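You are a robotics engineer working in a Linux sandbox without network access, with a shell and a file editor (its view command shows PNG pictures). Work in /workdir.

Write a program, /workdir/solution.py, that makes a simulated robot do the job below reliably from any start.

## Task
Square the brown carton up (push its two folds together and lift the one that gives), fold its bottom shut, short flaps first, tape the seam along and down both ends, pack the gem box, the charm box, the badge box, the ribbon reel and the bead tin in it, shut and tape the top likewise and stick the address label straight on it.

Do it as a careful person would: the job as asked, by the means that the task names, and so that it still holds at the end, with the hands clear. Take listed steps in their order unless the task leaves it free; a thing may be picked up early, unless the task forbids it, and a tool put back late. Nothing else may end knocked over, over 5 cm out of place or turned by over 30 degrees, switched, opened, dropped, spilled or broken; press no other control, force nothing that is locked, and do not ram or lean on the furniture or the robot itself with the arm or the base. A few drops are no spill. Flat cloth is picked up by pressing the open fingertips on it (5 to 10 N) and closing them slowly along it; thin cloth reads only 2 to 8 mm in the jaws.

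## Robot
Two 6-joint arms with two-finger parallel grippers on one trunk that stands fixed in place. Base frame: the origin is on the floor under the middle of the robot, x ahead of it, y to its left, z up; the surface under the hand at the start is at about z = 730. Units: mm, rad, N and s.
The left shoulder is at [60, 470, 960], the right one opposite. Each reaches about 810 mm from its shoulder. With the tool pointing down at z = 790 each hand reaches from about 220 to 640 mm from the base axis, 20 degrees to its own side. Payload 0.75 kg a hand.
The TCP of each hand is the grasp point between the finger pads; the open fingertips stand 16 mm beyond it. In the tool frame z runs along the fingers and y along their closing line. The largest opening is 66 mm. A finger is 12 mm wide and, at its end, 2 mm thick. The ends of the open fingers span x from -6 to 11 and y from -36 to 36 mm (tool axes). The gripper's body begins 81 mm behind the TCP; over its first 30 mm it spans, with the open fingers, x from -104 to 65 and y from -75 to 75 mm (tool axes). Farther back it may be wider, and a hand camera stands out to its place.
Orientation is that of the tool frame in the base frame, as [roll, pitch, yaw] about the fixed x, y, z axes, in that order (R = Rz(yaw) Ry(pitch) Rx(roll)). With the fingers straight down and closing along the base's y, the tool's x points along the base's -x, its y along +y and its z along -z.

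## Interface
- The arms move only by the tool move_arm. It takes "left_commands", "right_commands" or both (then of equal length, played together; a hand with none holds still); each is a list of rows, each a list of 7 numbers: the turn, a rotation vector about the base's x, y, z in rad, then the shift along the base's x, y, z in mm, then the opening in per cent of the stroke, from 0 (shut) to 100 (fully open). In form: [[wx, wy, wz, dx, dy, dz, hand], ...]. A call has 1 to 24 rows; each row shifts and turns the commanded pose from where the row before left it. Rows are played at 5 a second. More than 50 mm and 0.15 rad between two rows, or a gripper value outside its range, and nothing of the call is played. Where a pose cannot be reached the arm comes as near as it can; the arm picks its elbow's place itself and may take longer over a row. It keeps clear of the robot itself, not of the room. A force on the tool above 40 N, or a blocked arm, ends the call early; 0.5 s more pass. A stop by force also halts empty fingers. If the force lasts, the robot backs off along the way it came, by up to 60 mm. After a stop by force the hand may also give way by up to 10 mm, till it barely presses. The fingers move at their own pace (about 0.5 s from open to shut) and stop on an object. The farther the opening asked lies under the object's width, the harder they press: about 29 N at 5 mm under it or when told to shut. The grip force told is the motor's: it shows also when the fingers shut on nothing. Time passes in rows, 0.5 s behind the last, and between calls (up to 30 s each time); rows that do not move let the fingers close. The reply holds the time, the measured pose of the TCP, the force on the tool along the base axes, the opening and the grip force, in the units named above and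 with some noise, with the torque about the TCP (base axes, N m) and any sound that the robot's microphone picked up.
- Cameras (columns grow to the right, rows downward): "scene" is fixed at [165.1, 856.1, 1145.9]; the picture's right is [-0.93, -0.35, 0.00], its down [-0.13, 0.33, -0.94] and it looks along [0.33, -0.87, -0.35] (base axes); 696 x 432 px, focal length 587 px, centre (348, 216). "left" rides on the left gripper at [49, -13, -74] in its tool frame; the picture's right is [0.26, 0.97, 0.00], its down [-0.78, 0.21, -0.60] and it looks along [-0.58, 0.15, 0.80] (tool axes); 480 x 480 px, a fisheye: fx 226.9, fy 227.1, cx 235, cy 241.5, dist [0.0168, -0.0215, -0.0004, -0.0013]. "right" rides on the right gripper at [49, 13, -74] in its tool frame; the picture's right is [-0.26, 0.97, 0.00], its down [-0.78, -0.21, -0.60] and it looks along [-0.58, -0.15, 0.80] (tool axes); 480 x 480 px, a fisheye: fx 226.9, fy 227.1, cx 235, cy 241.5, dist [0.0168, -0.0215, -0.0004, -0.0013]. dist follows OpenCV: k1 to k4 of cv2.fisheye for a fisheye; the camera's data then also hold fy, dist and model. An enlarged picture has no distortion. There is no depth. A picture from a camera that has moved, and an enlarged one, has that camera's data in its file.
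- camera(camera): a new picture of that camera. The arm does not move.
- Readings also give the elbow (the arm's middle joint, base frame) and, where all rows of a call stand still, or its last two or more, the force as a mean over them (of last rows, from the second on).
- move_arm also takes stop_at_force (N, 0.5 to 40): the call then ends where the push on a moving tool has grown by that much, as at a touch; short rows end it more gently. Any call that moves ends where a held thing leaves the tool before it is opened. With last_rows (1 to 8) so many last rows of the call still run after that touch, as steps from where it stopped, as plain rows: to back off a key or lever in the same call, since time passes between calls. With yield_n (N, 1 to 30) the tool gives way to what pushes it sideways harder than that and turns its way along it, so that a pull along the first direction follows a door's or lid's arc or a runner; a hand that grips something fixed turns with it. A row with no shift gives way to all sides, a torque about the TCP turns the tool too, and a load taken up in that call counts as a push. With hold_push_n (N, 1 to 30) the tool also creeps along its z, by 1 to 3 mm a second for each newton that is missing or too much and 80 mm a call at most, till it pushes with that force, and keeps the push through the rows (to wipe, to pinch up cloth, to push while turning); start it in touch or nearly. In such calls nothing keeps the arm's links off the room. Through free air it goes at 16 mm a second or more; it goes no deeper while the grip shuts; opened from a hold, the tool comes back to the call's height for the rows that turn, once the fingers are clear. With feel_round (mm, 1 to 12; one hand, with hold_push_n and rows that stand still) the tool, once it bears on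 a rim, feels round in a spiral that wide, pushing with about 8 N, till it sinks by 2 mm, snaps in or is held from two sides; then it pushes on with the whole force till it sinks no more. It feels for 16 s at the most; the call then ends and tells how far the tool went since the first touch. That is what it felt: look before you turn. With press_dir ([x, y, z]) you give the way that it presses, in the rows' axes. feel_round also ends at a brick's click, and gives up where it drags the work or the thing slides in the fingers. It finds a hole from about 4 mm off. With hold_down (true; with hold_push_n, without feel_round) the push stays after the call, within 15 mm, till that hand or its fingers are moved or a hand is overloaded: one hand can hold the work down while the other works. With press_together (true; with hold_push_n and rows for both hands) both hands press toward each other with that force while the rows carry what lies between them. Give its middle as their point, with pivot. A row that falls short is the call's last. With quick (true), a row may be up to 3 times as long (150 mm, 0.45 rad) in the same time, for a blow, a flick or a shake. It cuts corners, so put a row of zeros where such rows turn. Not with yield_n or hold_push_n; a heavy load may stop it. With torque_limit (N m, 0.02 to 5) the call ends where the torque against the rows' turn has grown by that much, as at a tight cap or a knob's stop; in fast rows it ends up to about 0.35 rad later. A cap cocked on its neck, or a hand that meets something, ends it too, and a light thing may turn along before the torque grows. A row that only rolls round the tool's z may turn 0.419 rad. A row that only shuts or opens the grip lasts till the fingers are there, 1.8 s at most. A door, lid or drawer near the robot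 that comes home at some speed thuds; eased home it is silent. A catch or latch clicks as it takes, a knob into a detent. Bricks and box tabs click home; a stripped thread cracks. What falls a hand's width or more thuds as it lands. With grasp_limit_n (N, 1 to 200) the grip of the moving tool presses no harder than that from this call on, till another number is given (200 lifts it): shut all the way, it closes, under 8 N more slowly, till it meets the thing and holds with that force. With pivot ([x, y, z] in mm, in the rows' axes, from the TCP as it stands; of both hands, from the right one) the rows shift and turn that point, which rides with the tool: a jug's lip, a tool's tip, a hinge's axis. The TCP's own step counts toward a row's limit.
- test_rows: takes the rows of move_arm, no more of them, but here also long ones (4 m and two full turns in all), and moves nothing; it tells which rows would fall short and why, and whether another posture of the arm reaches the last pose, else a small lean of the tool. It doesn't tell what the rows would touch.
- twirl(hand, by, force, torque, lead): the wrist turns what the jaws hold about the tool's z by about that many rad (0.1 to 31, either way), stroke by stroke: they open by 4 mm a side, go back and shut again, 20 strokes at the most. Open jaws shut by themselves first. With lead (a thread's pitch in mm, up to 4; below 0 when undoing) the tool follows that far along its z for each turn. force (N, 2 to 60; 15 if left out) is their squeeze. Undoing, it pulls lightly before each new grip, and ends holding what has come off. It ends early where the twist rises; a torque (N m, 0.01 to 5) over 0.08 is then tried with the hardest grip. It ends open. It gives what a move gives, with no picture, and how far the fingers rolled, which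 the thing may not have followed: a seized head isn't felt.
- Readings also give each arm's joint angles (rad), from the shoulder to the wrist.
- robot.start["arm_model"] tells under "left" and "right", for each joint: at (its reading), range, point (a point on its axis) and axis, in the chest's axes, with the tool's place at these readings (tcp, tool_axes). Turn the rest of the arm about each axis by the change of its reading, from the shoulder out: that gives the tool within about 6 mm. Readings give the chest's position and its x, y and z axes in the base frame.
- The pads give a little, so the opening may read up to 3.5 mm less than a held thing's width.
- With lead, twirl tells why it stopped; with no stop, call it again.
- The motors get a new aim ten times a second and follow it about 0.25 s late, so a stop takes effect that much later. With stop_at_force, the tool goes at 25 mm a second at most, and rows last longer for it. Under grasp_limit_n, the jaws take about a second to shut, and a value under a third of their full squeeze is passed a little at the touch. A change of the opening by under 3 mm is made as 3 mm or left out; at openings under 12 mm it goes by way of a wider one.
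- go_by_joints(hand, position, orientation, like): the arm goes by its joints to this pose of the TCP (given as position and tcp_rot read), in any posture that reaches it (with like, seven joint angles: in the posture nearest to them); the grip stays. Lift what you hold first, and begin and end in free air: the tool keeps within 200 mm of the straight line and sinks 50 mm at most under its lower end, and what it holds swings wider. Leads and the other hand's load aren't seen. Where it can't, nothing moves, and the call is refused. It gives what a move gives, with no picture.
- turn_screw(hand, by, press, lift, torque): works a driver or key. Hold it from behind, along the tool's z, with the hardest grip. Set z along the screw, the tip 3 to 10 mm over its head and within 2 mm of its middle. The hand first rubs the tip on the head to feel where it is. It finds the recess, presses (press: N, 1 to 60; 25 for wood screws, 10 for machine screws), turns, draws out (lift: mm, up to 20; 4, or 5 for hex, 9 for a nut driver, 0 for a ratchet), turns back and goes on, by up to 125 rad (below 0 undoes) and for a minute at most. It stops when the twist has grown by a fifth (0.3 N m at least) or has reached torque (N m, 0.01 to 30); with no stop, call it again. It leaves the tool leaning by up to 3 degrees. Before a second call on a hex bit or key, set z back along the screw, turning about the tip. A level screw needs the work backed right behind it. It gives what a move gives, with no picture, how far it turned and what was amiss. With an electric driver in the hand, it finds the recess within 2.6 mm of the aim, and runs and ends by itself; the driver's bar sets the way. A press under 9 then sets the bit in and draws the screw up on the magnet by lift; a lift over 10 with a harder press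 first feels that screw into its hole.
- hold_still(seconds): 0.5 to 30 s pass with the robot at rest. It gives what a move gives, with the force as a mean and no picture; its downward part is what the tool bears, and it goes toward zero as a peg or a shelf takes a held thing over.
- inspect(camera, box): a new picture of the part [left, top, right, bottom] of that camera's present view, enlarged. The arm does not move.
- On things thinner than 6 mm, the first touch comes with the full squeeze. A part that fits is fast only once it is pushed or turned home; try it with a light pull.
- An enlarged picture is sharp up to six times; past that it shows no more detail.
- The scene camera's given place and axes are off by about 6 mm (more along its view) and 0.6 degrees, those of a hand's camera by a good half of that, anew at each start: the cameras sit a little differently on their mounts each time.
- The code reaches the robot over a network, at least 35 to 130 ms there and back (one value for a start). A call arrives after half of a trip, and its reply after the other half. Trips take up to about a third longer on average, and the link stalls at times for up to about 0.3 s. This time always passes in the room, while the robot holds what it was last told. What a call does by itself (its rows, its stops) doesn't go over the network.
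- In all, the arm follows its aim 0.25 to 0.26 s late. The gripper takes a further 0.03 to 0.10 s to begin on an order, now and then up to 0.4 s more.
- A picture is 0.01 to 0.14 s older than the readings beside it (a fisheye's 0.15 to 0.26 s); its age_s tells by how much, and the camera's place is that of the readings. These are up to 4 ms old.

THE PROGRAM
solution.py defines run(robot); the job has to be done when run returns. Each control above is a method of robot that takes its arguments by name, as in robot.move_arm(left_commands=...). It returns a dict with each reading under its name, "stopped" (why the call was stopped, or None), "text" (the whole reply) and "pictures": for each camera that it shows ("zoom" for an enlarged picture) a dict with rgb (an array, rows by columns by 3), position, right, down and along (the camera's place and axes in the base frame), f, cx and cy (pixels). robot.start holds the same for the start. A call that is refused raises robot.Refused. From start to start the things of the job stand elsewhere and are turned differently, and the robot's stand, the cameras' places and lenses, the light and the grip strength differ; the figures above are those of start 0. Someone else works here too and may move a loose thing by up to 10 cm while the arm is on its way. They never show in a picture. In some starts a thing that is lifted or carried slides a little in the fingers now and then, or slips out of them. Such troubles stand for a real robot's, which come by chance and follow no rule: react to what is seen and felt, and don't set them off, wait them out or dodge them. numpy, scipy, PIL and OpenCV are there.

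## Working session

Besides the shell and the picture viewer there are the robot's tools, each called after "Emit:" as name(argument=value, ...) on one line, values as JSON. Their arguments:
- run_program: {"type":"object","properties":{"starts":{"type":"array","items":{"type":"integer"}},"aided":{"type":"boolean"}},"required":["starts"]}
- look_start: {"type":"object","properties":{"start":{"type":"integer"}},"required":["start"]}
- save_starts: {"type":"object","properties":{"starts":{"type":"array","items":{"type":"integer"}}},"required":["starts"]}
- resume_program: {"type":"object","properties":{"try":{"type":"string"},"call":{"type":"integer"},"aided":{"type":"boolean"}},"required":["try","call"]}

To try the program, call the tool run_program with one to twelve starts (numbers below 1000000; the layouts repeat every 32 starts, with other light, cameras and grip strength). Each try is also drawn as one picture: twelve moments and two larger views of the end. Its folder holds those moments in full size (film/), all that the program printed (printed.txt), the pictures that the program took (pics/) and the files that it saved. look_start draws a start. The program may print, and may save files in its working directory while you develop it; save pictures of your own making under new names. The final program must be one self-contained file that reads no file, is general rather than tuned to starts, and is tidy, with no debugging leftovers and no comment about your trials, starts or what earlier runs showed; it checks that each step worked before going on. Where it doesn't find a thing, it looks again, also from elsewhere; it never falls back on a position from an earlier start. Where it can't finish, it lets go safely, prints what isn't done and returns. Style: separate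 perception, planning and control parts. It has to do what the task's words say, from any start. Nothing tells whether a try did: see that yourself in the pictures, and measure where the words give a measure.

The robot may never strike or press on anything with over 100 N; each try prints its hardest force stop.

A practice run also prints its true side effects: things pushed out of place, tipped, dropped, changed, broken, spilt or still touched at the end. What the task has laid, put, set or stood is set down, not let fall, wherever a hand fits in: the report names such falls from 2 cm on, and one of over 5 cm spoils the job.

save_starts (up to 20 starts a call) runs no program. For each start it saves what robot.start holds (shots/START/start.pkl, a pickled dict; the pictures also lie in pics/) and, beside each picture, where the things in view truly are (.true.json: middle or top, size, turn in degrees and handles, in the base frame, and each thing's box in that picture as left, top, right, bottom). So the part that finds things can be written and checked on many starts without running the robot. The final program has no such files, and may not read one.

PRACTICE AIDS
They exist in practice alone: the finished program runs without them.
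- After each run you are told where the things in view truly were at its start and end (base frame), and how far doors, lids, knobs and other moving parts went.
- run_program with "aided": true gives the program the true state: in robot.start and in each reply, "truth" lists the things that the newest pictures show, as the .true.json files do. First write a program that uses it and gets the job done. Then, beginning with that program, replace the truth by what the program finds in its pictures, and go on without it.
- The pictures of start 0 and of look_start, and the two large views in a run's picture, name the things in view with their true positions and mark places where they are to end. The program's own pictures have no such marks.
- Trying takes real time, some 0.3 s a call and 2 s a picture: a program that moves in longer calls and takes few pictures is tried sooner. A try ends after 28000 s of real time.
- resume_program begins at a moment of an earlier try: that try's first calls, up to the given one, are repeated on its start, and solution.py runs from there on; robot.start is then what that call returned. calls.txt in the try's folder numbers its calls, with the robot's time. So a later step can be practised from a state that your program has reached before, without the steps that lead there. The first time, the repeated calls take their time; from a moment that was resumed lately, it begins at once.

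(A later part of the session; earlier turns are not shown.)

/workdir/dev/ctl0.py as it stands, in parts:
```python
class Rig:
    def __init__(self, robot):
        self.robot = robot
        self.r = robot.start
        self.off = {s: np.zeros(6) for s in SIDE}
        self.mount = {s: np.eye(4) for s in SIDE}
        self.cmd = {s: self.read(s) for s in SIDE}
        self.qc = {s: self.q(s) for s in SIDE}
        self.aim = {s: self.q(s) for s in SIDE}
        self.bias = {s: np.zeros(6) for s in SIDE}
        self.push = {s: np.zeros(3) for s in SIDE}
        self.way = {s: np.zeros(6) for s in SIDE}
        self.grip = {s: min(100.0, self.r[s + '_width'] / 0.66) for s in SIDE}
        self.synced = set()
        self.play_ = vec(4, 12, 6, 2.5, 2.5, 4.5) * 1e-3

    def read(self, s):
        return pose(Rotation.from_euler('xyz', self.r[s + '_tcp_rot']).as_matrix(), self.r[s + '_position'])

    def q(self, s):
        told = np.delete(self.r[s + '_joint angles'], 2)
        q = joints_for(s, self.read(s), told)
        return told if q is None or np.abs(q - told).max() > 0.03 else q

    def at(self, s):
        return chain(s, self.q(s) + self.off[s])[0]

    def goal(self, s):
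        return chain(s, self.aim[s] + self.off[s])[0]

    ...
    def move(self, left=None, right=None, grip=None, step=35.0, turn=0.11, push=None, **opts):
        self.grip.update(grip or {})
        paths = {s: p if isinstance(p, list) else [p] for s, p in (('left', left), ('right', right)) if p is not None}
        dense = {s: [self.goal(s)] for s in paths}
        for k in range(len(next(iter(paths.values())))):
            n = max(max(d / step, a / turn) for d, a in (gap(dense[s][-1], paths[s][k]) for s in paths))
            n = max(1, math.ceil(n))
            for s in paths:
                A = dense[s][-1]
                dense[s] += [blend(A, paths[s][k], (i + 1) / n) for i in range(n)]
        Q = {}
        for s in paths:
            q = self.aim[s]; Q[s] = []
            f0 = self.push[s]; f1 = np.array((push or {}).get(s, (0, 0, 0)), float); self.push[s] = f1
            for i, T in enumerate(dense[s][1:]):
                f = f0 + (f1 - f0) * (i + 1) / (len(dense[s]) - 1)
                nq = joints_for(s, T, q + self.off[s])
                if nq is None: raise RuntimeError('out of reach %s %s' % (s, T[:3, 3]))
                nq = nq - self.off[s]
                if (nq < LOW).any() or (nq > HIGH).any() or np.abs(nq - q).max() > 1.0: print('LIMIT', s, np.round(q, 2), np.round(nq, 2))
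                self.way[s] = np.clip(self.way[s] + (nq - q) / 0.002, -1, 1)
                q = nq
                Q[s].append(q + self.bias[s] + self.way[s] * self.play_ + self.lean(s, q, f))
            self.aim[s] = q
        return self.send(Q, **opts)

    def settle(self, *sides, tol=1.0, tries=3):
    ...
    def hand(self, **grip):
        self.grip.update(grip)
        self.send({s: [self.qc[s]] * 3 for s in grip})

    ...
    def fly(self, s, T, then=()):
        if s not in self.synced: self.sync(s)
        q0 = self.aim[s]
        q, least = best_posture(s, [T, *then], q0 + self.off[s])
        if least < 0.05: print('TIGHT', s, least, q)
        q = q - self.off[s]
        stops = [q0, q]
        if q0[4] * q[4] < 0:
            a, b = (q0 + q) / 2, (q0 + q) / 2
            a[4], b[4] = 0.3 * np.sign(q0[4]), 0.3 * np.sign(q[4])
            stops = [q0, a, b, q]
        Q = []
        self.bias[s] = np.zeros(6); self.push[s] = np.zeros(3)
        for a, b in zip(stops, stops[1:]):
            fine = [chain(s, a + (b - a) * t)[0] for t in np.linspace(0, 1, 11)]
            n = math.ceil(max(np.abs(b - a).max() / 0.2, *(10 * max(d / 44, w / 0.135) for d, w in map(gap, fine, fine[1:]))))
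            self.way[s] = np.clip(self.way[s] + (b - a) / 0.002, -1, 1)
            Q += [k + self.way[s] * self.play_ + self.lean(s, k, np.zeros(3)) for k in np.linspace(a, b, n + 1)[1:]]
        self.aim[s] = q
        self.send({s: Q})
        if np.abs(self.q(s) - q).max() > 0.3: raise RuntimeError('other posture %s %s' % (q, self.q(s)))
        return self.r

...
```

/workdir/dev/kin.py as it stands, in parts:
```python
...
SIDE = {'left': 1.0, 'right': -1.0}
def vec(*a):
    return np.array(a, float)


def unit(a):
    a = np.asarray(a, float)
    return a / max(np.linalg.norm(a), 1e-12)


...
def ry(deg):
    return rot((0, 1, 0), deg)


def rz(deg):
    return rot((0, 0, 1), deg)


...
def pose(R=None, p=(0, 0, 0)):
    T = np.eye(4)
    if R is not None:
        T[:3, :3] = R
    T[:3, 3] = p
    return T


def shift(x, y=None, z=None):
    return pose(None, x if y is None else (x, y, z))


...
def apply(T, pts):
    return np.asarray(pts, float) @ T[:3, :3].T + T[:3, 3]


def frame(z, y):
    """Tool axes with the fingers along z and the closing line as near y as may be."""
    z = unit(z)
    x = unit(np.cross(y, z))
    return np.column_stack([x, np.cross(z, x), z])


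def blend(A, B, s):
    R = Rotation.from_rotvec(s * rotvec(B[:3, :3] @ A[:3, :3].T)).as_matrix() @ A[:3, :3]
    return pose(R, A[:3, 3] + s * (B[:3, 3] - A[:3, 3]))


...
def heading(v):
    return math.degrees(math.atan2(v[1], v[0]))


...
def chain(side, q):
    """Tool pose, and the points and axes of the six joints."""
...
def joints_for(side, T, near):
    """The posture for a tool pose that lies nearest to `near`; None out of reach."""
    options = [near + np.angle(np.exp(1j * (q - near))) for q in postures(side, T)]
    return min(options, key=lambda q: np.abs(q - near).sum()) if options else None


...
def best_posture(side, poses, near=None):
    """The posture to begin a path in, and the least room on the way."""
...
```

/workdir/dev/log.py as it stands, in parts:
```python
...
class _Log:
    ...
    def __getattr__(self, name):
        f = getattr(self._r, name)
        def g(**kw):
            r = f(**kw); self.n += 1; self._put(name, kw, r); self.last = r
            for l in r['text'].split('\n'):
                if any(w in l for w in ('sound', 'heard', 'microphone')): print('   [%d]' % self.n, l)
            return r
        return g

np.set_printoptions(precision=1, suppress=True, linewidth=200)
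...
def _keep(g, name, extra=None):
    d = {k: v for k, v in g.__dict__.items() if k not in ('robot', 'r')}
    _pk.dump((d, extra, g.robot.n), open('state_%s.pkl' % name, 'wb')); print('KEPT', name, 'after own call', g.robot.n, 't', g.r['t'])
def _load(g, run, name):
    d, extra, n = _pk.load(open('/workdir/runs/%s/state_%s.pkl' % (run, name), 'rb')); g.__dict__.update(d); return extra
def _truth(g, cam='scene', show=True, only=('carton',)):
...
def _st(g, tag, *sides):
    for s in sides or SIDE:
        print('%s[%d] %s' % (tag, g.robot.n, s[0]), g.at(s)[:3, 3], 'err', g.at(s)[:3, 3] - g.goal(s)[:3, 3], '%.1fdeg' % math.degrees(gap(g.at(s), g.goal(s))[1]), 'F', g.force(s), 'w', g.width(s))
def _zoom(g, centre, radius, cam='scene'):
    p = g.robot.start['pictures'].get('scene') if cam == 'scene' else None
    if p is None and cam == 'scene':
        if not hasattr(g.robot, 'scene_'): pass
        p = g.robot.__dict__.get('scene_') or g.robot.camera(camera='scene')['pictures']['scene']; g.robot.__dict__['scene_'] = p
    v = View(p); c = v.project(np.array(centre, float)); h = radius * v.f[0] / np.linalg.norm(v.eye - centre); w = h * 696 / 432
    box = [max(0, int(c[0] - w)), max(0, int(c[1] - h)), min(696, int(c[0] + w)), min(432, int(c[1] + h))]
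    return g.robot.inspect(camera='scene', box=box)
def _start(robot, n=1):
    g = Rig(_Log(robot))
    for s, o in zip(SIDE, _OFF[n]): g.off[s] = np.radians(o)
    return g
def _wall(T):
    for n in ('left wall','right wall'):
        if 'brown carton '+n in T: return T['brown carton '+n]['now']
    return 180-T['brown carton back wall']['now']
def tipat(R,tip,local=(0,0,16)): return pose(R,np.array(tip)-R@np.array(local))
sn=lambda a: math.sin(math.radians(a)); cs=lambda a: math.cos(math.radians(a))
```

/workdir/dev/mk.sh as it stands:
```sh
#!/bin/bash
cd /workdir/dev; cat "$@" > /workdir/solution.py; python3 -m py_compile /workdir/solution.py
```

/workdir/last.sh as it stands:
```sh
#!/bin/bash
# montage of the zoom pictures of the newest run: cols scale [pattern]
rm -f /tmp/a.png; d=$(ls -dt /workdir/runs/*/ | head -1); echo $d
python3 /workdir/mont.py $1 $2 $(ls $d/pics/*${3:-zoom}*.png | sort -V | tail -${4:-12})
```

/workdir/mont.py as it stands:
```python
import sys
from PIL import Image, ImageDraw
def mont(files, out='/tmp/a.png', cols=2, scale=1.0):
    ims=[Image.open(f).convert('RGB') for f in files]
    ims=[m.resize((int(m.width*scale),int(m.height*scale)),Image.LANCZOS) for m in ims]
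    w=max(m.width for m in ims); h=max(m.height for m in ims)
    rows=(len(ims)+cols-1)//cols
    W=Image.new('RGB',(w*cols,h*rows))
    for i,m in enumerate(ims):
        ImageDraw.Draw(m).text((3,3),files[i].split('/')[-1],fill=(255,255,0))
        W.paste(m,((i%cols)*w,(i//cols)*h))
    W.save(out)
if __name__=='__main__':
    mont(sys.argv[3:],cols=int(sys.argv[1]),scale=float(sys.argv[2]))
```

```bash
cd /workdir/dev
python3 - <<'EOF'
s=open('ctl0.py').read()
s=s.replace("return chain(s, self.q(s) + self.off[s])[0]","return shift(self.slip[s]) @ chain(s, self.q(s) + self.off[s])[0]")
s=s.replace("return chain(s, self.aim[s] + self.off[s])[0]","return shift(self.slip[s]) @ chain(s, self.aim[s] + self.off[s])[0]")
s=s.replace("nq = joints_for(s, T, q + self.off[s])","nq = joints_for(s, shift(-self.slip[s]) @ T, q + self.off[s])")
s=s.replace("q, least = best_posture(s, [T, *then], q0 + self.off[s])","q, least = best_posture(s, [shift(-self.slip[s]) @ A for A in (T, *then)], q0 + self.off[s])")
s=s.replace("        self.synced = set()\n","        self.synced = set(); self.slip = {s: np.zeros(3) for s in SIDE}\n")
open('ctl0.py','w').write(s)
s=open('log.py').read()
s=s.replace("    return g\ndef _wall","    g.slip={'left':vec(4,0,4),'right':vec(0,0,5.7)} if n==1 else g.slip\n    return g\ndef _wall")
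s=s.replace("g.__dict__.update(d); return extra","d.pop('slip',0); g.__dict__.update(d); return extra")
s+='''
def _carton(T):
    """carton frame: x=v (forward), y=-u (left), origin front wall centre on the table"""
    c=T['brown carton']; return pose(rz(c['yaw']+90),(*c['centre'][:2],730))
'''
open('log.py','w').write(s)
EOF
cat > e8.py <<'EOF'
def run(robot):
    g=_start(robot); _load(g,'027_start1','squared')
    C=_carton(_truth(g))
    P=lambda y,z: tipat(frame((0,-sn(30),-cs(30)),(-1,0,0)),(466,y,z),(7,0,16))
    g.move(right=shift(0,-60,60)@g.goal('right'))
    g.move(shift(-20,60,100)@g.goal('left'))
    g.fly('left',P(260,900)); g.move(P(200,785),grip={'left':100}); g.move(P(60,785),step=15); g.move(P(130,900))
    T=_truth(g); C=_carton(T); w=_wall(T)
    L=lambda x,z,t=42: C@tipat(frame((sn(t),0,-cs(t)),(1,0,0)),(x,-10,z),(1.5,0,16))
    R=lambda y,z,t: C@tipat(frame((0,sn(t),-cs(t)),(1,0,0)),(-30,y,z),(7,0,16))
    g.fly('left',L(-135,150)); g.move([L(-135,25),L(-112,15)],grip={'left':0}); g.move(L(-112,-2),step=5,push={'left':(0,0,-8)}); _st(g,'press','left')
    def arc(a,out=0):
        r=140; return (-110-r*cs(a)-(3.5+out)*sn(a),3.5+r*sn(a)-(3.5+out)*cs(a),np.interp(a,(60,90,130,165),(50,40,35,20)))
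    g.move(right=[shift(0,0,60)@R(*arc(w,30)),R(*arc(w,30))],grip={'right':60})
    for a in (125,145,160,172):
        g.move(right=[R(*arc(b)) for b in np.linspace(w,a,12)],step=15); print('bent',_wall(_truth(g)))
        if a==160: _zoom(g,(460,0,780),200)
        g.move(right=[R(*arc(b)) for b in np.linspace(a,58,12)],step=15); w=_wall(_truth(g,show=False)); print('rest',w)
        g.robot.hold_still(seconds=20); w=_wall(_truth(g,show=False)); print('later',w)
        if w>87: break
    g.move(L(-135,70),shift(0,-60,60)@g.goal('right'))
    _zoom(g,(460,0,780),200); _truth(g)
    _keep(g,'squared')
EOF
./mk.sh kin.py cam.py ctl0.py log.py e8.py
```

```text
(no output)
```

Emit:
resume_program(try="027_start1", call=43, aided=true)

```text
start 1: the program ran to its end; ended at 289 s after 46 calls; force stops 0; side effects: none; picture: runs/028_start1/film.png
truly, at the start (base frame, mm): brown carton middle [460.0, 80.0, 732.0], turned -90.0 degrees; gem box middle [380.0, 421.0, 744.0], turned -55.0 degrees; brown carton inside top [420.0, 80.0, 808.0], turned -90.0 degrees; charm box middle [486.0, 463.0, 745.0], turned 130.0 degrees; badge box middle [359.0, 238.0, 742.0], turned -20.0 degrees; ribbon reel middle [455.0, 284.0, 744.0], turned 162.0 degrees; bead tin middle [622.0, 427.0, 743.0], turned 68.0 degrees; address label middle [515.0, -440.0, 805.0], turned -90.0 degrees; brown carton back bottom flap middle [376.0, -70.0, 741.0], turned to 0.0 degrees (shut 90.0, open 0.0); brown carton back wall middle [460.0, -70.0, 741.0], turned to 178.0 degrees (shut 90.0, open 0.0); brown carton front bottom flap middle [376.0, 80.0, 732.0], turned to 0.0 degrees (shut 90.0, open 0.0); brown carton left bottom flap middle [380.0, 115.0, 738.0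], turned to 0.0 degrees (shut 90.0, open 0.0); brown carton left wall middle [460.0, 115.0, 738.0], turned to 2.0 degrees (shut 90.0, open 0.0); brown carton back top flap middle [544.0, -70.0, 741.0], turned to 0.0 degrees (shut 90.0, open 0.0); brown carton front top flap middle [544.0, 80.0, 732.0], turned to 0.0 degrees (shut 90.0, open 0.0); brown carton left top flap middle [540.0, 115.0, 738.0], turned to 0.0 degrees (shut 90.0, open 0.0)
truly, at the end (base frame, mm): brown carton middle [481.0, 178.0, 732.0], turned -91.0 degrees; gem box middle [380.0, 421.0, 744.0], turned -55.0 degrees; brown carton inside top [441.0, 178.0, 808.0], turned -91.0 degrees; charm box middle [486.0, 463.0, 745.0], turned 130.0 degrees; badge box middle [356.0, 315.0, 742.0], turned 8.0 degrees; ribbon reel middle [458.0, 320.0, 744.0], turned 165.0 degrees; bead tin middle [622.0, 427.0, 743.0], turned 68.0 degrees; address label middle [515.0, -440.0, 805.0], turned -90.0 degrees; brown carton right bottom flap middle [399.0, 62.0, 808.0], turned to 1.5 degrees (shut 90.0, open 0.0); brown carton right wall middle [479.0, 60.0, 808.0], turned to 85.5 degrees (shut 90.0, open 0.0); brown carton back bottom flap middle [397.0, 167.0, 885.0], turned to -0.3 degrees (shut 90.0, open 0.0); red tape gun middle [499.0, -281.0, 759.0], turned 2.0 degrees; brown carton front bottom flap middle [397.0, 179.0, 733.0], turned to 1.3 degrees (shut 90.0, open 0.0); brown carton back wall middle [481.0, 166.0, 885.0], turned to 94.5 degrees (shut 90.0, open 0.0); brown carton right top flap middle [559.0, 59.0, 808.0], turned to -0.0 degrees (shut 90.0, open 0.0); label feeder middle [541.0, -440.0, 767.0], turned -90.0 degrees
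truly, parts that move: brown carton back bottom flap turns from 90 (shut) to 0 (open) degrees: 0 at the start, -0.3 to 0 on the way, -0.3 at the end; brown carton back wall turns from 90 (shut) to 0 (open) degrees: 178 at the start, 45 to 178 on the way, 94.5 at the end; brown carton front bottom flap turns from 90 (shut) to 0 (open) degrees: 0 at the start, -0.4 to 2.7 on the way, 1.3 at the end; brown carton left bottom flap turns from 90 (shut) to 0 (open) degrees: 0 at the start, 0 to 1.2 on the way, 1.2 at the end; brown carton left wall turns from 90 (shut) to 0 (open) degrees: 2 at the start, 2 to 135 on the way, 94.6 at the end; brown carton back top flap turns from 90 (shut) to 0 (open) degrees: 0 at the start, 0 to 0 on the way, 0 at the end; brown carton front top flap turns from 90 (shut) to 0 (open) degrees: 0 at the start, 0 to 0.3 on the way, 0.3 at the end; brown carton left top flap turns from 90 (shut) to 0 (open) degrees: 0 at the start, 0 to 0 on the way, 0 at the end
  truth[1]: brown carton [466.  87. 732.] yaw -87.0 tilt 0; BBF=-0 FBF=-0 LBF=1 RBF=1 BW=117 LW=63 RW=63
  truth[9]: brown carton [465.  27. 732.] yaw -91.0 tilt 0; LW=37 LBF=1 LTF=0 BBF=-0 RBF=1 BW=143 FBF=0
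press[13] l [337.3  13.4 745.1] err [-4.8 -4.3  5.2] 1.8deg F [-2.9 10.2  9. ] w 0.0
  truth[17]: brown carton [465.  26. 732.] yaw -91.0 tilt 0; FBF=-0 RBF=1 BW=54 BBF=-0 BTF=0 FTF=0 LBF=1 LW=126
bent 126.4
rest 70.1
later 70.0
  truth[24]: brown carton [474.  50. 732.] yaw -87.0 tilt 0; FBF=0 RBF=2 BW=45 BBF=-0 FTF=0 BTF=0 LW=135 LBF=1
bent 135.0
rest 85.5
later 85.5
  truth[31]: brown carton [472. 150. 732.] yaw -90.0 tilt 0; RBF=2 FBF=0 FTF=0 BW=72 BBF=-0 BTF=0 LW=108 LBF=1
bent 108.0
rest 85.5
later 85.5
  truth[39]: brown carton [480. 178. 732.] yaw -91.0 tilt 0; RBF=2 FBF=0 BW=85 BBF=-0 FTF=0 BTF=0 LW=95 LBF=1
bent 94.6
rest 85.5
later 85.5
  truth[46]: brown carton [481. 178. 732.] yaw -91.0 tilt 0; RBF=2 BBF=-0 FBF=1 BW=94 LBF=1 BTF=0
KEPT squared after own call 46 t 288.6
```

```bash
cd /workdir/dev
cat > e9.py <<'EOF'
def run(robot):
    g=_start(robot)
    C=_carton(_truth(g))
    PL=lambda C,z: C@tipat(frame((0,-sn(30),-cs(30)),(-1,0,0)),(0,60,z),(-4,0,16))
    PR=lambda C,z: C@tipat(frame((0,sn(30),-cs(30)),(1,0,0)),(0,-170,z),(-4,0,16))
    g.fly('left',PL(C,130)); g.fly('right',PR(C,130))
    g.move(PL(C,30),PR(C,30),grip={'left':0,'right':0})
    g.move(PL(C,5),PR(C,8),step=8); print([apply(g.at(s),(-4,0,16)) for s in SIDE])
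    for D in (pose(rz(10),(485,40,730)),pose(rz(0),(485,30,730))):
        g.move(PL(D,5),PR(D,8),step=12,turn=0.05); _st(g,'drag'); C=_carton(_truth(g))
    g.move(PL(D,120),PR(D,60)); C=_carton(_truth(g))
    L=lambda x,z,t=43: C@tipat(frame((sn(t),0,-cs(t)),(1,0,0)),(x,-10,z),(1.5,0,16))
    R=lambda y,z,t=25: C@tipat(frame((0,sn(t),-cs(t)),(1,0,0)),(-60,y,z),(7,0,16))
    g.fly('left',L(-125,100)); g.move([R(-275,60)] and None,[R(-275,60),R(-275,20)],grip={'right':60})
    g.move(L(-125,20),R(-275,6)); g.move(L(-116.5,15)); g.settle('left','right')
    g.move(L(-116.5,2),step=5); print('dz',apply(g.at('left'),(1.5,0,16))[2]-730)
    g.move(L(-116.5,-2),push={'left':(0,0,-12)}); _st(g,'ledge','left'); print('dz',apply(g.at('left'),(1.5,0,16))[2]-730)
    def arc(a):
        d=np.interp(a,(2,40,75,100),(2,4,4,8)); lead=np.interp(a,(30,70,100),(9,4,0))
        return (-114-(150-d)*cs(a)+lead,2+(150-d)*sn(a),np.interp(a,(90,130),(25,40)))
    g.move(right=R(*arc(2)),step=4)
    g.move(right=[R(*arc(a)) for a in np.linspace(2,132,34)[1:]]); _st(g,'arc'); T=_truth(g)
    if _wall(T)<100: return
    for hold in (0.5,5,20):
        g.robot.hold_still(seconds=hold); print('bent',_wall(_truth(g,show=False)))
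        g.move(right=[R(*arc(b)) for b in np.linspace(132,58,12)],step=15); w=_wall(_truth(g,show=False)); print('rest',w)
        if w>87: break
        g.move(right=[R(*arc(b)) for b in np.linspace(58,132,12)],step=15)
    else: g.move(right=[R(*arc(b)) for b in np.linspace(132,58,12)],step=15)
    g.move(L(-135,70),shift(0,-60,60)@g.goal('right'))
    _zoom(g,(460,0,780),200); _truth(g)
    _keep(g,'squared')
EOF
./mk.sh kin.py cam.py ctl0.py log.py e9.py
```

```text
(no output)
```

Emit:
run_program(starts=[1], aided=true)

```text
start 1: the program ran to its end; ended at 64 s after 37 calls; force stops 0; side effects: none; picture: runs/029_start1/film.png
truly, at the start (base frame, mm): brown carton middle [460.0, 80.0, 732.0], turned -90.0 degrees; gem box middle [380.0, 421.0, 744.0], turned -55.0 degrees; brown carton inside top [420.0, 80.0, 808.0], turned -90.0 degrees; charm box middle [486.0, 463.0, 745.0], turned 130.0 degrees; badge box middle [359.0, 238.0, 742.0], turned -20.0 degrees; ribbon reel middle [455.0, 284.0, 744.0], turned 162.0 degrees; bead tin middle [622.0, 427.0, 743.0], turned 68.0 degrees; address label middle [515.0, -440.0, 805.0], turned -90.0 degrees; brown carton back bottom flap middle [376.0, -70.0, 741.0], turned to 0.0 degrees (shut 90.0, open 0.0); brown carton back wall middle [460.0, -70.0, 741.0], turned to 178.0 degrees (shut 90.0, open 0.0); brown carton front bottom flap middle [376.0, 80.0, 732.0], turned to 0.0 degrees (shut 90.0, open 0.0); brown carton left bottom flap middle [380.0, 115.0, 738.0], turned to 0.0 degrees (shut 90.0, open 0.0); brown carton left wall middle [460.0, 115.0, 738.0], turned to 2.0 degrees (shut 90.0, open 0.0); brown carton back top flap middle [544.0, -70.0, 741.0], turned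 to 0.0 degrees (shut 90.0, open 0.0); brown carton front top flap middle [544.0, 80.0, 732.0], turned to 0.0 degrees (shut 90.0, open 0.0); brown carton left top flap middle [540.0, 115.0, 738.0], turned to 0.0 degrees (shut 90.0, open 0.0)
truly, at the end (base frame, mm): brown carton middle [487.0, 40.0, 732.0], turned -87.0 degrees; gem box middle [380.0, 421.0, 744.0], turned -55.0 degrees; brown carton inside top [448.0, 38.0, 809.0], turned -87.0 degrees; charm box middle [486.0, 463.0, 745.0], turned 130.0 degrees; badge box middle [359.0, 238.0, 742.0], turned -20.0 degrees; ribbon reel middle [455.0, 284.0, 744.0], turned 162.0 degrees; bead tin middle [622.0, 427.0, 743.0], turned 68.0 degrees; address label middle [515.0, -440.0, 805.0], turned -90.0 degrees; brown carton back bottom flap middle [404.0, 30.0, 885.0], turned to 0.0 degrees (shut 90.0, open 0.0); brown carton front bottom flap middle [403.0, 35.0, 732.0], turned to -0.1 degrees (shut 90.0, open 0.0); brown carton right bottom flap middle [413.0, -78.0, 808.0], turned to 1.5 degrees (shut 90.0, open 0.0); brown carton left bottom flap middle [401.0, 144.0, 809.0], turned to 0.5 degrees (shut 90.0, open 0.0); brown carton back wall middle [487.0, 35.0, 885.0], turned to 92.0 degrees (shut 90.0, open 0.0); brown carton right wall middle [493.0, -74.0, 809.0], turned to 88.0 degrees (shut 90.0, open 0.0); brown carton left wall middle [481.0, 149.0, 809.0], turned to 88.0 degrees (shut 90.0, open 0.0); red tape gun middle [502.0, -284.0, 759.0], turned 2.0 degrees
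truly, parts that move: brown carton back bottom flap turns from 90 (shut) to 0 (open) degrees: 0 at the start, 0 to 0 on the way, 0 at the end; brown carton back wall turns from 90 (shut) to 0 (open) degrees: 178 at the start, 46.1 to 178 on the way, 92 at the end; brown carton front bottom flap turns from 90 (shut) to 0 (open) degrees: 0 at the start, -0.1 to 0.5 on the way, -0.1 at the end; brown carton left bottom flap turns from 90 (shut) to 0 (open) degrees: 0 at the start, 0 to 0.5 on the way, 0.5 at the end; brown carton left wall turns from 90 (shut) to 0 (open) degrees: 2 at the start, 2 to 133.9 on the way, 88 at the end; brown carton back top flap turns from 90 (shut) to 0 (open) degrees: 0 at the start, 0 to 0 on the way, 0 at the end; brown carton front top flap turns from 90 (shut) to 0 (open) degrees: 0 at the start, 0 to 0.1 on the way, 0.1 at the end; brown carton left top flap turns from 90 (shut) to 0 (open) degrees: 0 at the start, 0 to 0 on the way, 0 at the end
  truth[1]: brown carton [460.  80. 732.] yaw -90.0 tilt 0; BBF=0 BW=178 FBF=0 LBF=0 LW=2 BTF=0 FTF=0 LTF=0
[array([457.6, 139.8, 737.4]), array([461.5, -90. , 740.4])]
drag[8] l [476.6 106.3 753.1] err [2.8 2.7 2.2] 0.3deg F [-8.2  7.9  6.3] w 0.0
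drag[8] r [ 513.7 -128.9  755.8] err [-1.6  3.   2. ] 0.6deg F [-12.5  -4.5   6.4] w 0.0
  truth[9]: brown carton [484.  48. 732.] yaw -83.0 tilt 0; BW=178 LW=2 BTF=0 LBF=0 LTF=0 BBF=0 FBF=0 FTF=0
drag[10] l [485.6  95.1 753. ] err [0.6 0.5 2.2] 0.1deg F [-10.5   7.2   8.4] w 0.0
drag[10] r [ 490.2 -145.2  756.3] err [ 5.2 -0.7  2.5] 0.9deg F [10.3  4.2 -4.4] w 0.0
  truth[11]: brown carton [485.  39. 732.] yaw -87.0 tilt 0; LW=2 BW=178 LTF=0 LBF=0 BBF=0 BTF=0 FTF=0 FBF=0
  truth[13]: brown carton [485.  39. 732.] yaw -88.0 tilt 0; BW=178 BBF=0 BTF=0 LW=2 LBF=0 LTF=0 FBF=0
dz 8.98368559871028
ledge[21] l [359.   20.4 744. ] err [ 0.9 -2.7  4.3] 0.7deg F [-5.7 10.9 23.1] w 0.0
dz 2.3747111034075488
arc[24] l [359.5  20.4 744.1] err [ 1.4 -2.7  4.4] 0.9deg F [-4.9  8.5 21.6] w 0.0
arc[24] r [426.1   1.9 846.7] err [-0.1 -0.4  1.4] 0.5deg F [-8.  -7.6  3.2] w 40.0
  truth[25]: brown carton [489.  39. 732.] yaw -87.0 tilt 0; FBF=-0 RBF=2 BBF=0 BW=46 LBF=0 FTF=0 BTF=0 LW=134
bent 133.9
rest 78.6
bent 133.6
rest 88.9
  truth[37]: brown carton [487.  40. 732.] yaw -87.0 tilt 0; BBF=0 FBF=-0 RBF=2 LBF=0 BW=92 LW=88 BTF=0
KEPT squared after own call 37 t 63.7
```

```bash
cd /workdir/dev
cat >> log.py <<'EOF'
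def _K(T):
    """body frame of the tube from the truth of its walls: x toward the top end, y left, z from the front wall to the back wall"""
    c=lambda n: np.array(T['brown carton'+n]['centre']) if 'brown carton'+n in T else None
    ax=None
    for n,sg in (('left wall',-1),('back wall',-1),('right wall',-1)):
        if 'brown carton '+n in T: ax=sg*np.array(T['brown carton '+n]['axis'])
    return ax,c(''),c(' back wall'),c(' left wall'),c(' right wall')
def _all(g):
    T={}
    for cam in ('scene','left','right'): T.update(_truth(g,cam,show=False))
    print('  all[%d]:'%g.robot.n,' '.join('%s=%.0f'%(''.join(w[0] for w in n.split()[2:]).upper(),t['now']) for n,t in sorted(T.items()) if 'now' in t),*[np.round(a,2) if a is not None else None for a in _K(T)])
    return T
EOF
cat > e10.py <<'EOF'
def run(robot):
    g=_start(robot); _load(g,'029_start1','squared')
    T=_truth(g); C=_carton(T)
    g.move(shift(-10,120,120)@g.goal('left'))
    K0=C@shift(0,0,78.5); G=pose(frame((1,1,0),(0,0,1)),(-100,-55,76.8))
    xs,ys=465,30
    def K(f): 
        s=f/90; p=K0[:2,3]*(1-s)+s*vec(xs,ys)
        return pose(rz(heading(C[:,0])*(1-s))@ry(f),(*p,730+121*sn(f)+78.5*cs(f)+4*min(1,f/20)))
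    path=[K(f)@G for f in np.linspace(0,90,13)]
    pre=K0@G@shift(0,0,-70)
    g.move(right=shift(-40,-40,80)@g.goal('right'))
    g.fly('right',shift(0,0,60)@pre,then=[pre]+path); g.move(right=pre,grip={'right':60}); g.move(right=K0@G,step=15); g.settle('right'); g.hand(right=0); _st(g,'grip','right')
    _zoom(g,(460,0,820),220)
    g.move(right=path[1:7],step=20); _truth(g); _zoom(g,(460,0,820),220)
    g.move(right=path[7:],step=20); _truth(g); _zoom(g,(460,0,820),220)
    g.move(right=shift(0,0,-4)@path[-1]); g.hand(right=40); g.move(right=g.goal('right')@shift(0,0,-70))
    T=_all(g); _zoom(g,(460,0,820),220)
    for n,t in T.items():
        if 'carton' in n: print({k:v for k,v in t.items() if k not in('box','handles','moves','shut_open')})
    _keep(g,'stood')
EOF
./mk.sh kin.py cam.py ctl0.py log.py e10.py
```

```text
(no output)
```

Emit:
resume_program(try="029_start1", call=37, aided=true)

```text
start 1: the program ran to its end; ended at 86 s after 24 calls; force stops 0; side effects: oc carton back bottom is still touched; picture: runs/030_start1/film.png
truly, at the start (base frame, mm): brown carton middle [460.0, 80.0, 732.0], turned -90.0 degrees; gem box middle [380.0, 421.0, 744.0], turned -55.0 degrees; brown carton inside top [420.0, 80.0, 808.0], turned -90.0 degrees; charm box middle [486.0, 463.0, 745.0], turned 130.0 degrees; badge box middle [359.0, 238.0, 742.0], turned -20.0 degrees; ribbon reel middle [455.0, 284.0, 744.0], turned 162.0 degrees; bead tin middle [622.0, 427.0, 743.0], turned 68.0 degrees; address label middle [515.0, -440.0, 805.0], turned -90.0 degrees; brown carton back bottom flap middle [376.0, -70.0, 741.0], turned to 0.0 degrees (shut 90.0, open 0.0); brown carton back wall middle [460.0, -70.0, 741.0], turned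 to 178.0 degrees (shut 90.0, open 0.0); brown carton front bottom flap middle [376.0, 80.0, 732.0], turned to 0.0 degrees (shut 90.0, open 0.0); brown carton left bottom flap middle [380.0, 115.0, 738.0], turned to 0.0 degrees (shut 90.0, open 0.0); brown carton left wall middle [460.0, 115.0, 738.0], turned to 2.0 degrees (shut 90.0, open 0.0); brown carton back top flap middle [544.0, -70.0, 741.0], turned to 0.0 degrees (shut 90.0, open 0.0); brown carton front top flap middle [544.0, 80.0, 732.0], turned to 0.0 degrees (shut 90.0, open 0.0); brown carton left top flap middle [540.0, 115.0, 738.0], turned to 0.0 degrees (shut 90.0, open 0.0)
truly, at the end (base frame, mm): brown carton middle [371.0, 3.0, 819.0], turned -100.0 degrees; gem box middle [380.0, 421.0, 744.0], turned -55.0 degrees; brown carton inside top [400.0, -2.0, 900.0], turned -100.0 degrees; charm box middle [486.0, 463.0, 745.0], turned 130.0 degrees; badge box middle [359.0, 238.0, 742.0], turned -20.0 degrees; ribbon reel middle [455.0, 284.0, 744.0], turned 162.0 degrees; bead tin middle [622.0, 427.0, 743.0], turned 68.0 degrees; address label middle [515.0, -440.0, 805.0], turned -90.0 degrees; brown carton back bottom flap middle [424.0, -24.0, 985.0], turned to -1.5 degrees (shut 90.0, open 0.0); brown carton left bottom flap middle [392.0, 104.0, 930.0], turned to 0.5 degrees (shut 90.0, open 0.0); brown carton right bottom flap middle [352.0, -115.0, 930.0], turned to 0.4 degrees (shut 90.0, open 0.0); brown carton back wall middle [479.0, -34.0, 923.0], turned to 96.5 degrees (shut 90.0, open 0.0); brown carton left wall middle [445.0, 95.0, 871.0], turned to 83.5 degrees (shut 90.0, open 0.0); brown carton front bottom flap middle [315.0, 13.0, 881.0], turned to 0.0 degrees (shut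 90.0, open 0.0); brown carton right wall middle [405.0, -125.0, 871.0], turned to 83.5 degrees (shut 90.0, open 0.0); brown carton back top flap middle [534.0, -44.0, 861.0], turned to 0.0 degrees (shut 90.0, open 0.0)
truly, parts that move: brown carton back bottom flap turns from 90 (shut) to 0 (open) degrees: 0 at the start, -1.7 to 0.4 on the way, -1.5 at the end; brown carton back wall turns from 90 (shut) to 0 (open) degrees: 178 at the start, 46.1 to 178 on the way, 96.5 at the end; brown carton front bottom flap turns from 90 (shut) to 0 (open) degrees: 0 at the start, -0.1 to 0.5 on the way, 0 at the end; brown carton left bottom flap turns from 90 (shut) to 0 (open) degrees: 0 at the start, 0 to 0.5 on the way, 0.5 at the end; brown carton left wall turns from 90 (shut) to 0 (open) degrees: 2 at the start, 2 to 133.9 on the way, 83.5 at the end; brown carton back top flap turns from 90 (shut) to 0 (open) degrees: 0 at the start, 0 to 0 on the way, 0 at the end; brown carton front top flap turns from 90 (shut) to 0 (open) degrees: 0 at the start, 0 to 0.1 on the way, 0.1 at the end; brown carton left top flap turns from 90 (shut) to 0 (open) degrees: 0 at the start, 0 to 0 on the way, -0 at the end
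ht [ 0.8  0.3  1.7 -1.8 -0.2  4. ] [ 0.7  0.4  1.6 -2.1 -0.3  4.3]
LIMIT right [ 0.7  0.4  1.6 -2.1 -0.3  4.3] [ 0.7  0.4  1.5 -2.2 -0.4  4.5]
LIMIT right [ 0.7  0.4  1.5 -2.2 -0.4  4.5] [ 0.7  0.5  1.4 -2.3 -0.6  4.7]
LIMIT right [ 0.7  0.5  1.4 -2.3 -0.6  4.7] [ 0.6  0.6  1.3 -2.3 -0.7  4.8]
LIMIT right [ 0.6  0.6  1.3 -2.3 -0.7  4.8] [ 0.6  0.6  1.1 -2.4 -0.8  4.9]
LIMIT right [ 0.6  0.6  1.1 -2.4 -0.8  4.9] [ 0.6  0.7  1.  -2.4 -1.   5. ]
LIMIT right [ 0.6  0.7  1.  -2.4 -1.   5. ] [ 0.6  0.9  0.8 -2.4 -1.2  5.1]
STOP None ['right hand out of reach, approached as far as the arm can: row 2 (row 2: joint 6 at its end (1 is at the shoulder); short by 12.0 mm and 0.122 rad)']
LIMIT right [ 0.8  0.3  1.8 -0.9 -0.1  3.1] [ 0.8  0.2  1.9 -0.9 -0.2  3.1]
LIMIT right [ 0.8  0.2  1.9 -0.9 -0.2  3.1] [ 0.8  0.2  1.9 -1.  -0.2  3.1]
LIMIT right [ 0.8  0.2  1.9 -1.  -0.2  3.1] [ 0.8  0.1  2.  -1.1 -0.2  3.2]
  all[23]: BBF=-2 BTF=0 BW=96 FBF=0 LBF=0 LW=84 RBF=0 RW=84 [ 0.7 -0.1 -0.7] [371.   3. 819.] [479. -34. 923.] [445.  95. 871.] [ 405. -125.  871.]
{'name': 'brown carton', 'centre': [371.0, 3.0, 819.0], 'size': [220.0, 91.0, 4.0], 'yaw': -100.0, 'tilt': 48, 'foot_top_z': [785.0, 854.0]}
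{'name': 'brown carton inside', 'top': [400.0, -2.0, 900.0], 'size': [208.0, 138.0], 'yaw': -100.0}
{'name': 'brown carton back bottom flap', 'centre': [424.0, -24.0, 985.0], 'axis': [-0.18, -0.98, 0.0], 'pivot': [448.0, -28.0, 956.0], 'now': -1.5}
{'name': 'brown carton left bottom flap', 'centre': [392.0, 104.0, 930.0], 'axis': [0.7, -0.24, 0.67], 'pivot': [417.0, 100.0, 902.0], 'now': 0.5}
{'name': 'brown carton right bottom flap', 'centre': [352.0, -115.0, 930.0], 'axis': [-0.7, 0.24, -0.67], 'pivot': [377.0, -120.0, 902.0], 'now': 0.4}
{'name': 'brown carton back wall', 'centre': [479.0, -34.0, 923.0], 'axis': [-0.66, 0.12, 0.74], 'pivot': [458.0, -142.0, 921.0], 'now': 96.5}
{'name': 'brown carton left wall', 'centre': [445.0, 95.0, 871.0], 'axis': [-0.66, 0.12, 0.74], 'pivot': [497.0, 75.0, 921.0], 'now': 83.5}
{'name': 'brown carton front bottom flap', 'centre': [315.0, 13.0, 881.0], 'axis': [0.18, 0.98, 0.0], 'pivot': [341.0, 8.0, 853.0], 'now': 0.0}
{'name': 'brown carton right wall', 'centre': [405.0, -125.0, 871.0], 'axis': [-0.66, 0.12, 0.74], 'pivot': [352.0, -106.0, 821.0], 'now': 83.5}
{'name': 'brown carton back top flap', 'centre': [534.0, -44.0, 861.0], 'axis': [0.18, 0.98, 0.0], 'pivot': [509.0, -39.0, 889.0], 'now': 0.0}
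KEPT stood after own call 24 t 85.9
```

```bash
cd /workdir; ./last.sh 2 0.8 zoom 4
```

```text
/workdir/runs/030_start1/
```

View /tmp/a.png

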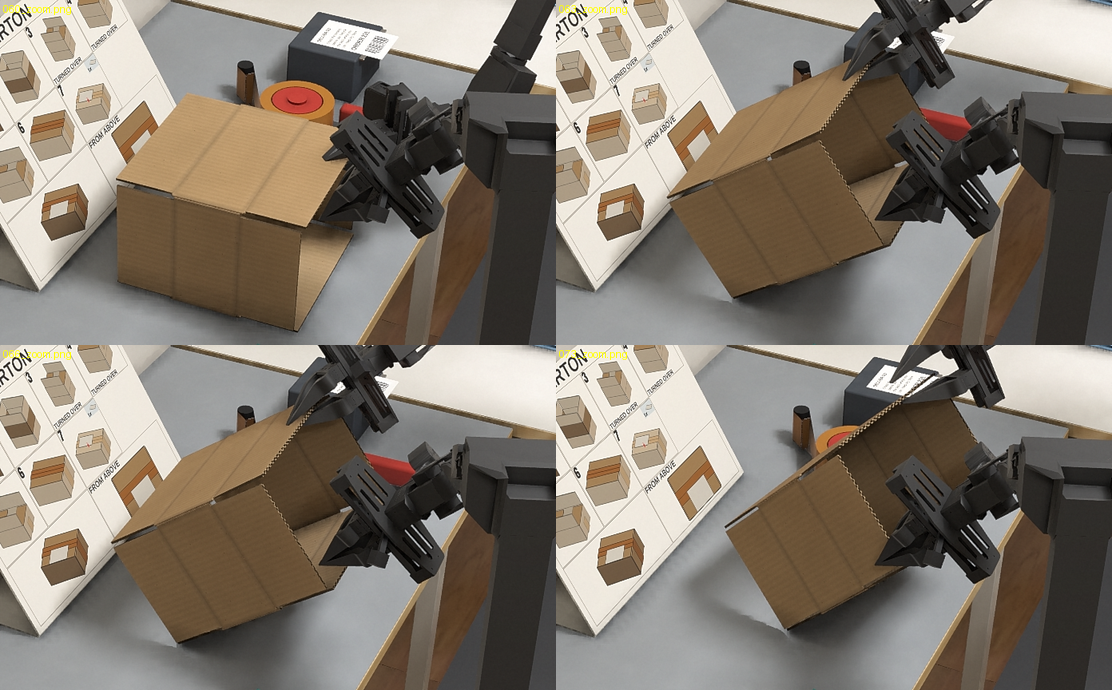

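```bash
cd /workdir/dev; cat > act0.py <<'EOF'

def clamp(side, d0, d1, squeeze, lean=38):
    """hand pose in the carton's frame; d0, d1: the way down before and after the turn"""
    s=SIDE[side]; mid=unit(d0+d1)
    z=sn(lean)*mid+cs(lean)*vec(0,-s,0); y=np.cross(z,mid)
    spot=-(d0+d1)*vec(14,0,30)+vec(0,s*(113.5-squeeze),0)
    return tipat(frame(z,y),spot,(-4,0,16))
def turn(g,K0,K1,ext):
    d0,d1=np.round(-K0[2,:3]),np.round(-K1[2,:3])
    corners=np.array([(x,0,z) for x in ext for z in (-78.5,78.5)])
    path=[]
    for t in np.linspace(0,1,15):
        K=blend(K0,K1,t); K[2,3]+=730-apply(K,corners)[:,2].min()+12*min(1,7*t,7*(1-t)); path.append(K)
    H=lambda K,q:[K@clamp(s,d0,d1,q) for s in SIDE]
    for s,pre in zip(SIDE,H(K0,-35)):
        g.fly(s,shift(0,0,110)@pre,then=[pre]+[K@clamp(s,d0,d1,0) for K in path])
    g.move(*H(K0,-35),grip={'left':70,'right':70}); g.move(*H(K0,11),step=12); _st(g,'clamp')
    g.move(*map(list,zip(*[H(K,11) for K in path[1:]])),step=15); _st(g,'turned')
    g.move(*H(path[-1],-35),step=12); g.move(*[shift(0,0,110)@A for A in H(path[-1],-45)])
EOF
cat > e10.py <<'EOF'
def run(robot):
    g=_start(robot); _load(g,'029_start1','squared')
    T=_truth(g); C=_carton(T)
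    g.move(shift(-10,150,150)@g.goal('left'),shift(0,-60,40)@g.goal('right'))
    turn(g,C@shift(0,0,78.5),pose(ry(90),(460,10,851)),(-121,121))
    T=_all(g); _zoom(g,(460,0,850),220)
    for n,t in T.items():
        if 'carton' in n and 'flap' in n: print(n[13:],t['centre'],t['pivot'])
    _keep(g,'stood')
EOF
./mk.sh kin.py cam.py ctl0.py log.py act0.py e10.py
```

```text
(no output)
```

Emit:
resume_program(try="029_start1", call=37, aided=true)

```text
start 1: the program ran to its end; ended at 90 s after 15 calls; force stops 0; side effects: none; picture: runs/031_start1/film.png
truly, at the start (base frame, mm): brown carton middle [460.0, 80.0, 732.0], turned -90.0 degrees; gem box middle [380.0, 421.0, 744.0], turned -55.0 degrees; brown carton inside top [420.0, 80.0, 808.0], turned -90.0 degrees; charm box middle [486.0, 463.0, 745.0], turned 130.0 degrees; badge box middle [359.0, 238.0, 742.0], turned -20.0 degrees; ribbon reel middle [455.0, 284.0, 744.0], turned 162.0 degrees; bead tin middle [622.0, 427.0, 743.0], turned 68.0 degrees; address label middle [515.0, -440.0, 805.0], turned -90.0 degrees; brown carton back bottom flap middle [376.0, -70.0, 741.0], turned to 0.0 degrees (shut 90.0, open 0.0); brown carton back wall middle [460.0, -70.0, 741.0], turned to 178.0 degrees (shut 90.0, open 0.0); brown carton front bottom flap middle [376.0, 80.0, 732.0], turned to 0.0 degrees (shut 90.0, open 0.0); brown carton left bottom flap middle [380.0, 115.0, 738.0], turned to 0.0 degrees (shut 90.0, open 0.0); brown carton left wall middle [460.0, 115.0, 738.0], turned to 2.0 degrees (shut 90.0, open 0.0); brown carton back top flap middle [544.0, -70.0, 741.0], turned to 0.0 degrees (shut 90.0, open 0.0); brown carton front top flap middle [544.0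, 80.0, 732.0], turned to 0.0 degrees (shut 90.0, open 0.0); brown carton left top flap middle [540.0, 115.0, 738.0], turned to 0.0 degrees (shut 90.0, open 0.0)
truly, at the end (base frame, mm): brown carton middle [487.0, 45.0, 732.0], turned -87.0 degrees; gem box middle [380.0, 421.0, 744.0], turned -55.0 degrees; charm box middle [486.0, 463.0, 745.0], turned 130.0 degrees; badge box middle [359.0, 238.0, 742.0], turned -20.0 degrees; ribbon reel middle [455.0, 284.0, 744.0], turned 162.0 degrees; bead tin middle [622.0, 427.0, 743.0], turned 68.0 degrees; address label middle [515.0, -440.0, 805.0], turned -90.0 degrees; brown carton left wall middle [481.0, 155.0, 809.0], turned to 88.9 degrees (shut 90.0, open 0.0); brown carton back wall middle [487.0, 42.0, 885.0], turned to 91.1 degrees (shut 90.0, open 0.0); brown carton left top flap middle [561.0, 159.0, 809.0], turned to -0.0 degrees (shut 90.0, open 0.0); brown carton back top flap middle [571.0, 46.0, 885.0], turned to 0.0 degrees (shut 90.0, open 0.0); brown carton right wall middle [492.0, -68.0, 809.0], turned to 88.9 degrees (shut 90.0, open 0.0); brown carton left bottom flap middle [401.0, 151.0, 809.0], turned to 0.5 degrees (shut 90.0, open 0.0); brown carton back bottom flap middle [403.0, 38.0, 885.0], turned to 0.0 degrees (shut 90.0, open 0.0); brown carton right bottom flap middle [413.0, -71.0, 808.0], turned to 1.4 degrees (shut 90.0, open 0.0); brown carton right top flap middle [572.0, -64.0, 808.0], turned to -0.0 degrees (shut 90.0, open 0.0)
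truly, parts that move: brown carton back bottom flap turns from 90 (shut) to 0 (open) degrees: 0 at the start, 0 to 0 on the way, 0 at the end; brown carton back wall turns from 90 (shut) to 0 (open) degrees: 178 at the start, 81.7 to 178 on the way, 91.1 at the end; brown carton front bottom flap turns from 90 (shut) to 0 (open) degrees: 0 at the start, -0.1 to 0 on the way, -0.1 at the end; brown carton left bottom flap turns from 90 (shut) to 0 (open) degrees: 0 at the start, 0 to 0.5 on the way, 0.5 at the end; brown carton left wall turns from 90 (shut) to 0 (open) degrees: 2 at the start, 2 to 98.3 on the way, 88.9 at the end; brown carton back top flap turns from 90 (shut) to 0 (open) degrees: 0 at the start, 0 to 0 on the way, 0 at the end; brown carton front top flap turns from 90 (shut) to 0 (open) degrees: 0 at the start, 0 to 0 on the way, 0 at the end; brown carton left top flap turns from 90 (shut) to 0 (open) degrees: 0 at the start, 0 to 0 on the way, -0 at the end
  truth[1]: brown carton [487.  40. 732.] yaw -87.0 tilt 0; BBF=0 FBF=-0 RBF=2 LBF=0 BW=92 RW=88 LW=88
clamp[7] l [464.3 166.3 838. ] err [ 2.1  9.9 -5.2] 1.6deg F [-6.   7.9  4.3] w 46.1
clamp[7] r [481.9 -89.9 837.7] err [  7.5 -11.5  -5.5] 1.6deg F [-6.4 -9.4  4.1] w 46.1
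turned[9] l [500.8 115.9 910.8] err [  6.1 -11.7  41. ] 5.7deg F [-9.2  1.3 23.6] w 43.4
turned[9] r [ 495.7 -111.4  873.1] err [ 0.9 -3.8  3.4] 0.4deg F [-15.4  -6.4   5.6] w 46.8
  all[14]: BBF=0 BTF=0 BW=91 LBF=0 LTF=-0 LW=89 RBF=1 RTF=-0 RW=89 [ 1.   0.1 -0. ] [487.  45. 732.] [487.  42. 885.] [481. 155. 809.] [492. -68. 809.]
left top flap [561.0, 159.0, 809.0] [523.0, 157.0, 809.0]
back top flap [571.0, 47.0, 885.0] [532.0, 45.0, 885.0]
left bottom flap [401.0, 151.0, 809.0] [439.0, 153.0, 809.0]
back bottom flap [403.0, 38.0, 885.0] [441.0, 40.0, 885.0]
right bottom flap [413.0, -71.0, 808.0] [451.0, -70.0, 808.0]
right top flap [572.0, -64.0, 808.0] [534.0, -66.0, 808.0]
KEPT stood after own call 15 t 89.7
```

```bash
cd /workdir; ./last.sh 1 0.8 zoom 1
```

```text
/workdir/runs/031_start1/
```

View /tmp/a.png

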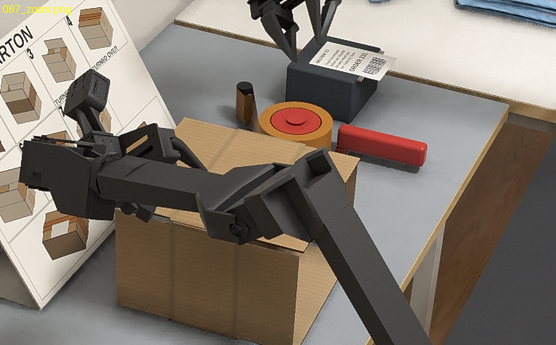

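```bash
cd /workdir; ls runs/031_start1/film; tail -16 runs/031_start1/calls.txt | cut -c1-150
```

```text
00_64s.png
01_64s.png
02_64s.png
03_64s.png
04_70s.png
05_75s.png
06_75s.png
07_80s.png
08_85s.png
09_90s.png
10_90s.png
11_90s.png
37 63.9 s camera
38 64.1 s camera
39 66.1 s move_arm
40 69.5 s move_arm
41 74.9 s move_arm
42 77.2 s move_arm
43 78.6 s move_arm
44 80.0 s move_arm
45 85.5 s move_arm
46 86.9 s move_arm
47 88.3 s move_arm
48 89.7 s move_arm
49 89.8 s camera
50 89.9 s camera
51 90.0 s camera
52 90.2 s inspect
```

```bash
cd /workdir; python3 mont.py 2 0.8 runs/031_start1/film/0[5789]*.png
```

```text
(no output)
```

View /tmp/a.png

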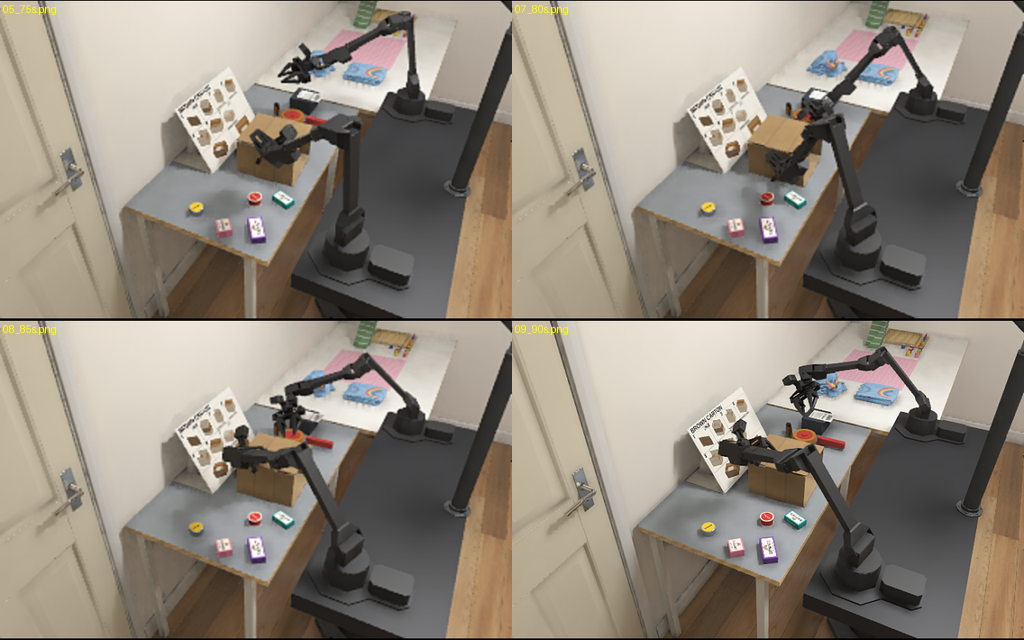

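```bash
cd /workdir/dev; python3 - <<'EOF'
s=open('act0.py').read()
s=s.replace("""    g.move(*map(list,zip(*[H(K,11) for K in path[1:]])),step=15); _st(g,'turned')
""","""    for a,b in ((1,2),(2,3),(3,5),(5,8),(8,11),(11,15)):
        g.move(*map(list,zip(*[H(K,11) for K in path[a:b]])),step=15); _st(g,'turn%d'%b); _truth(g)
        if b in (3,8): _zoom(g,(460,0,850),220)
""")
open('act1.py','w').write(s)
EOF
./mk.sh kin.py cam.py ctl0.py log.py act1.py e10.py
```

```text
(no output)
```

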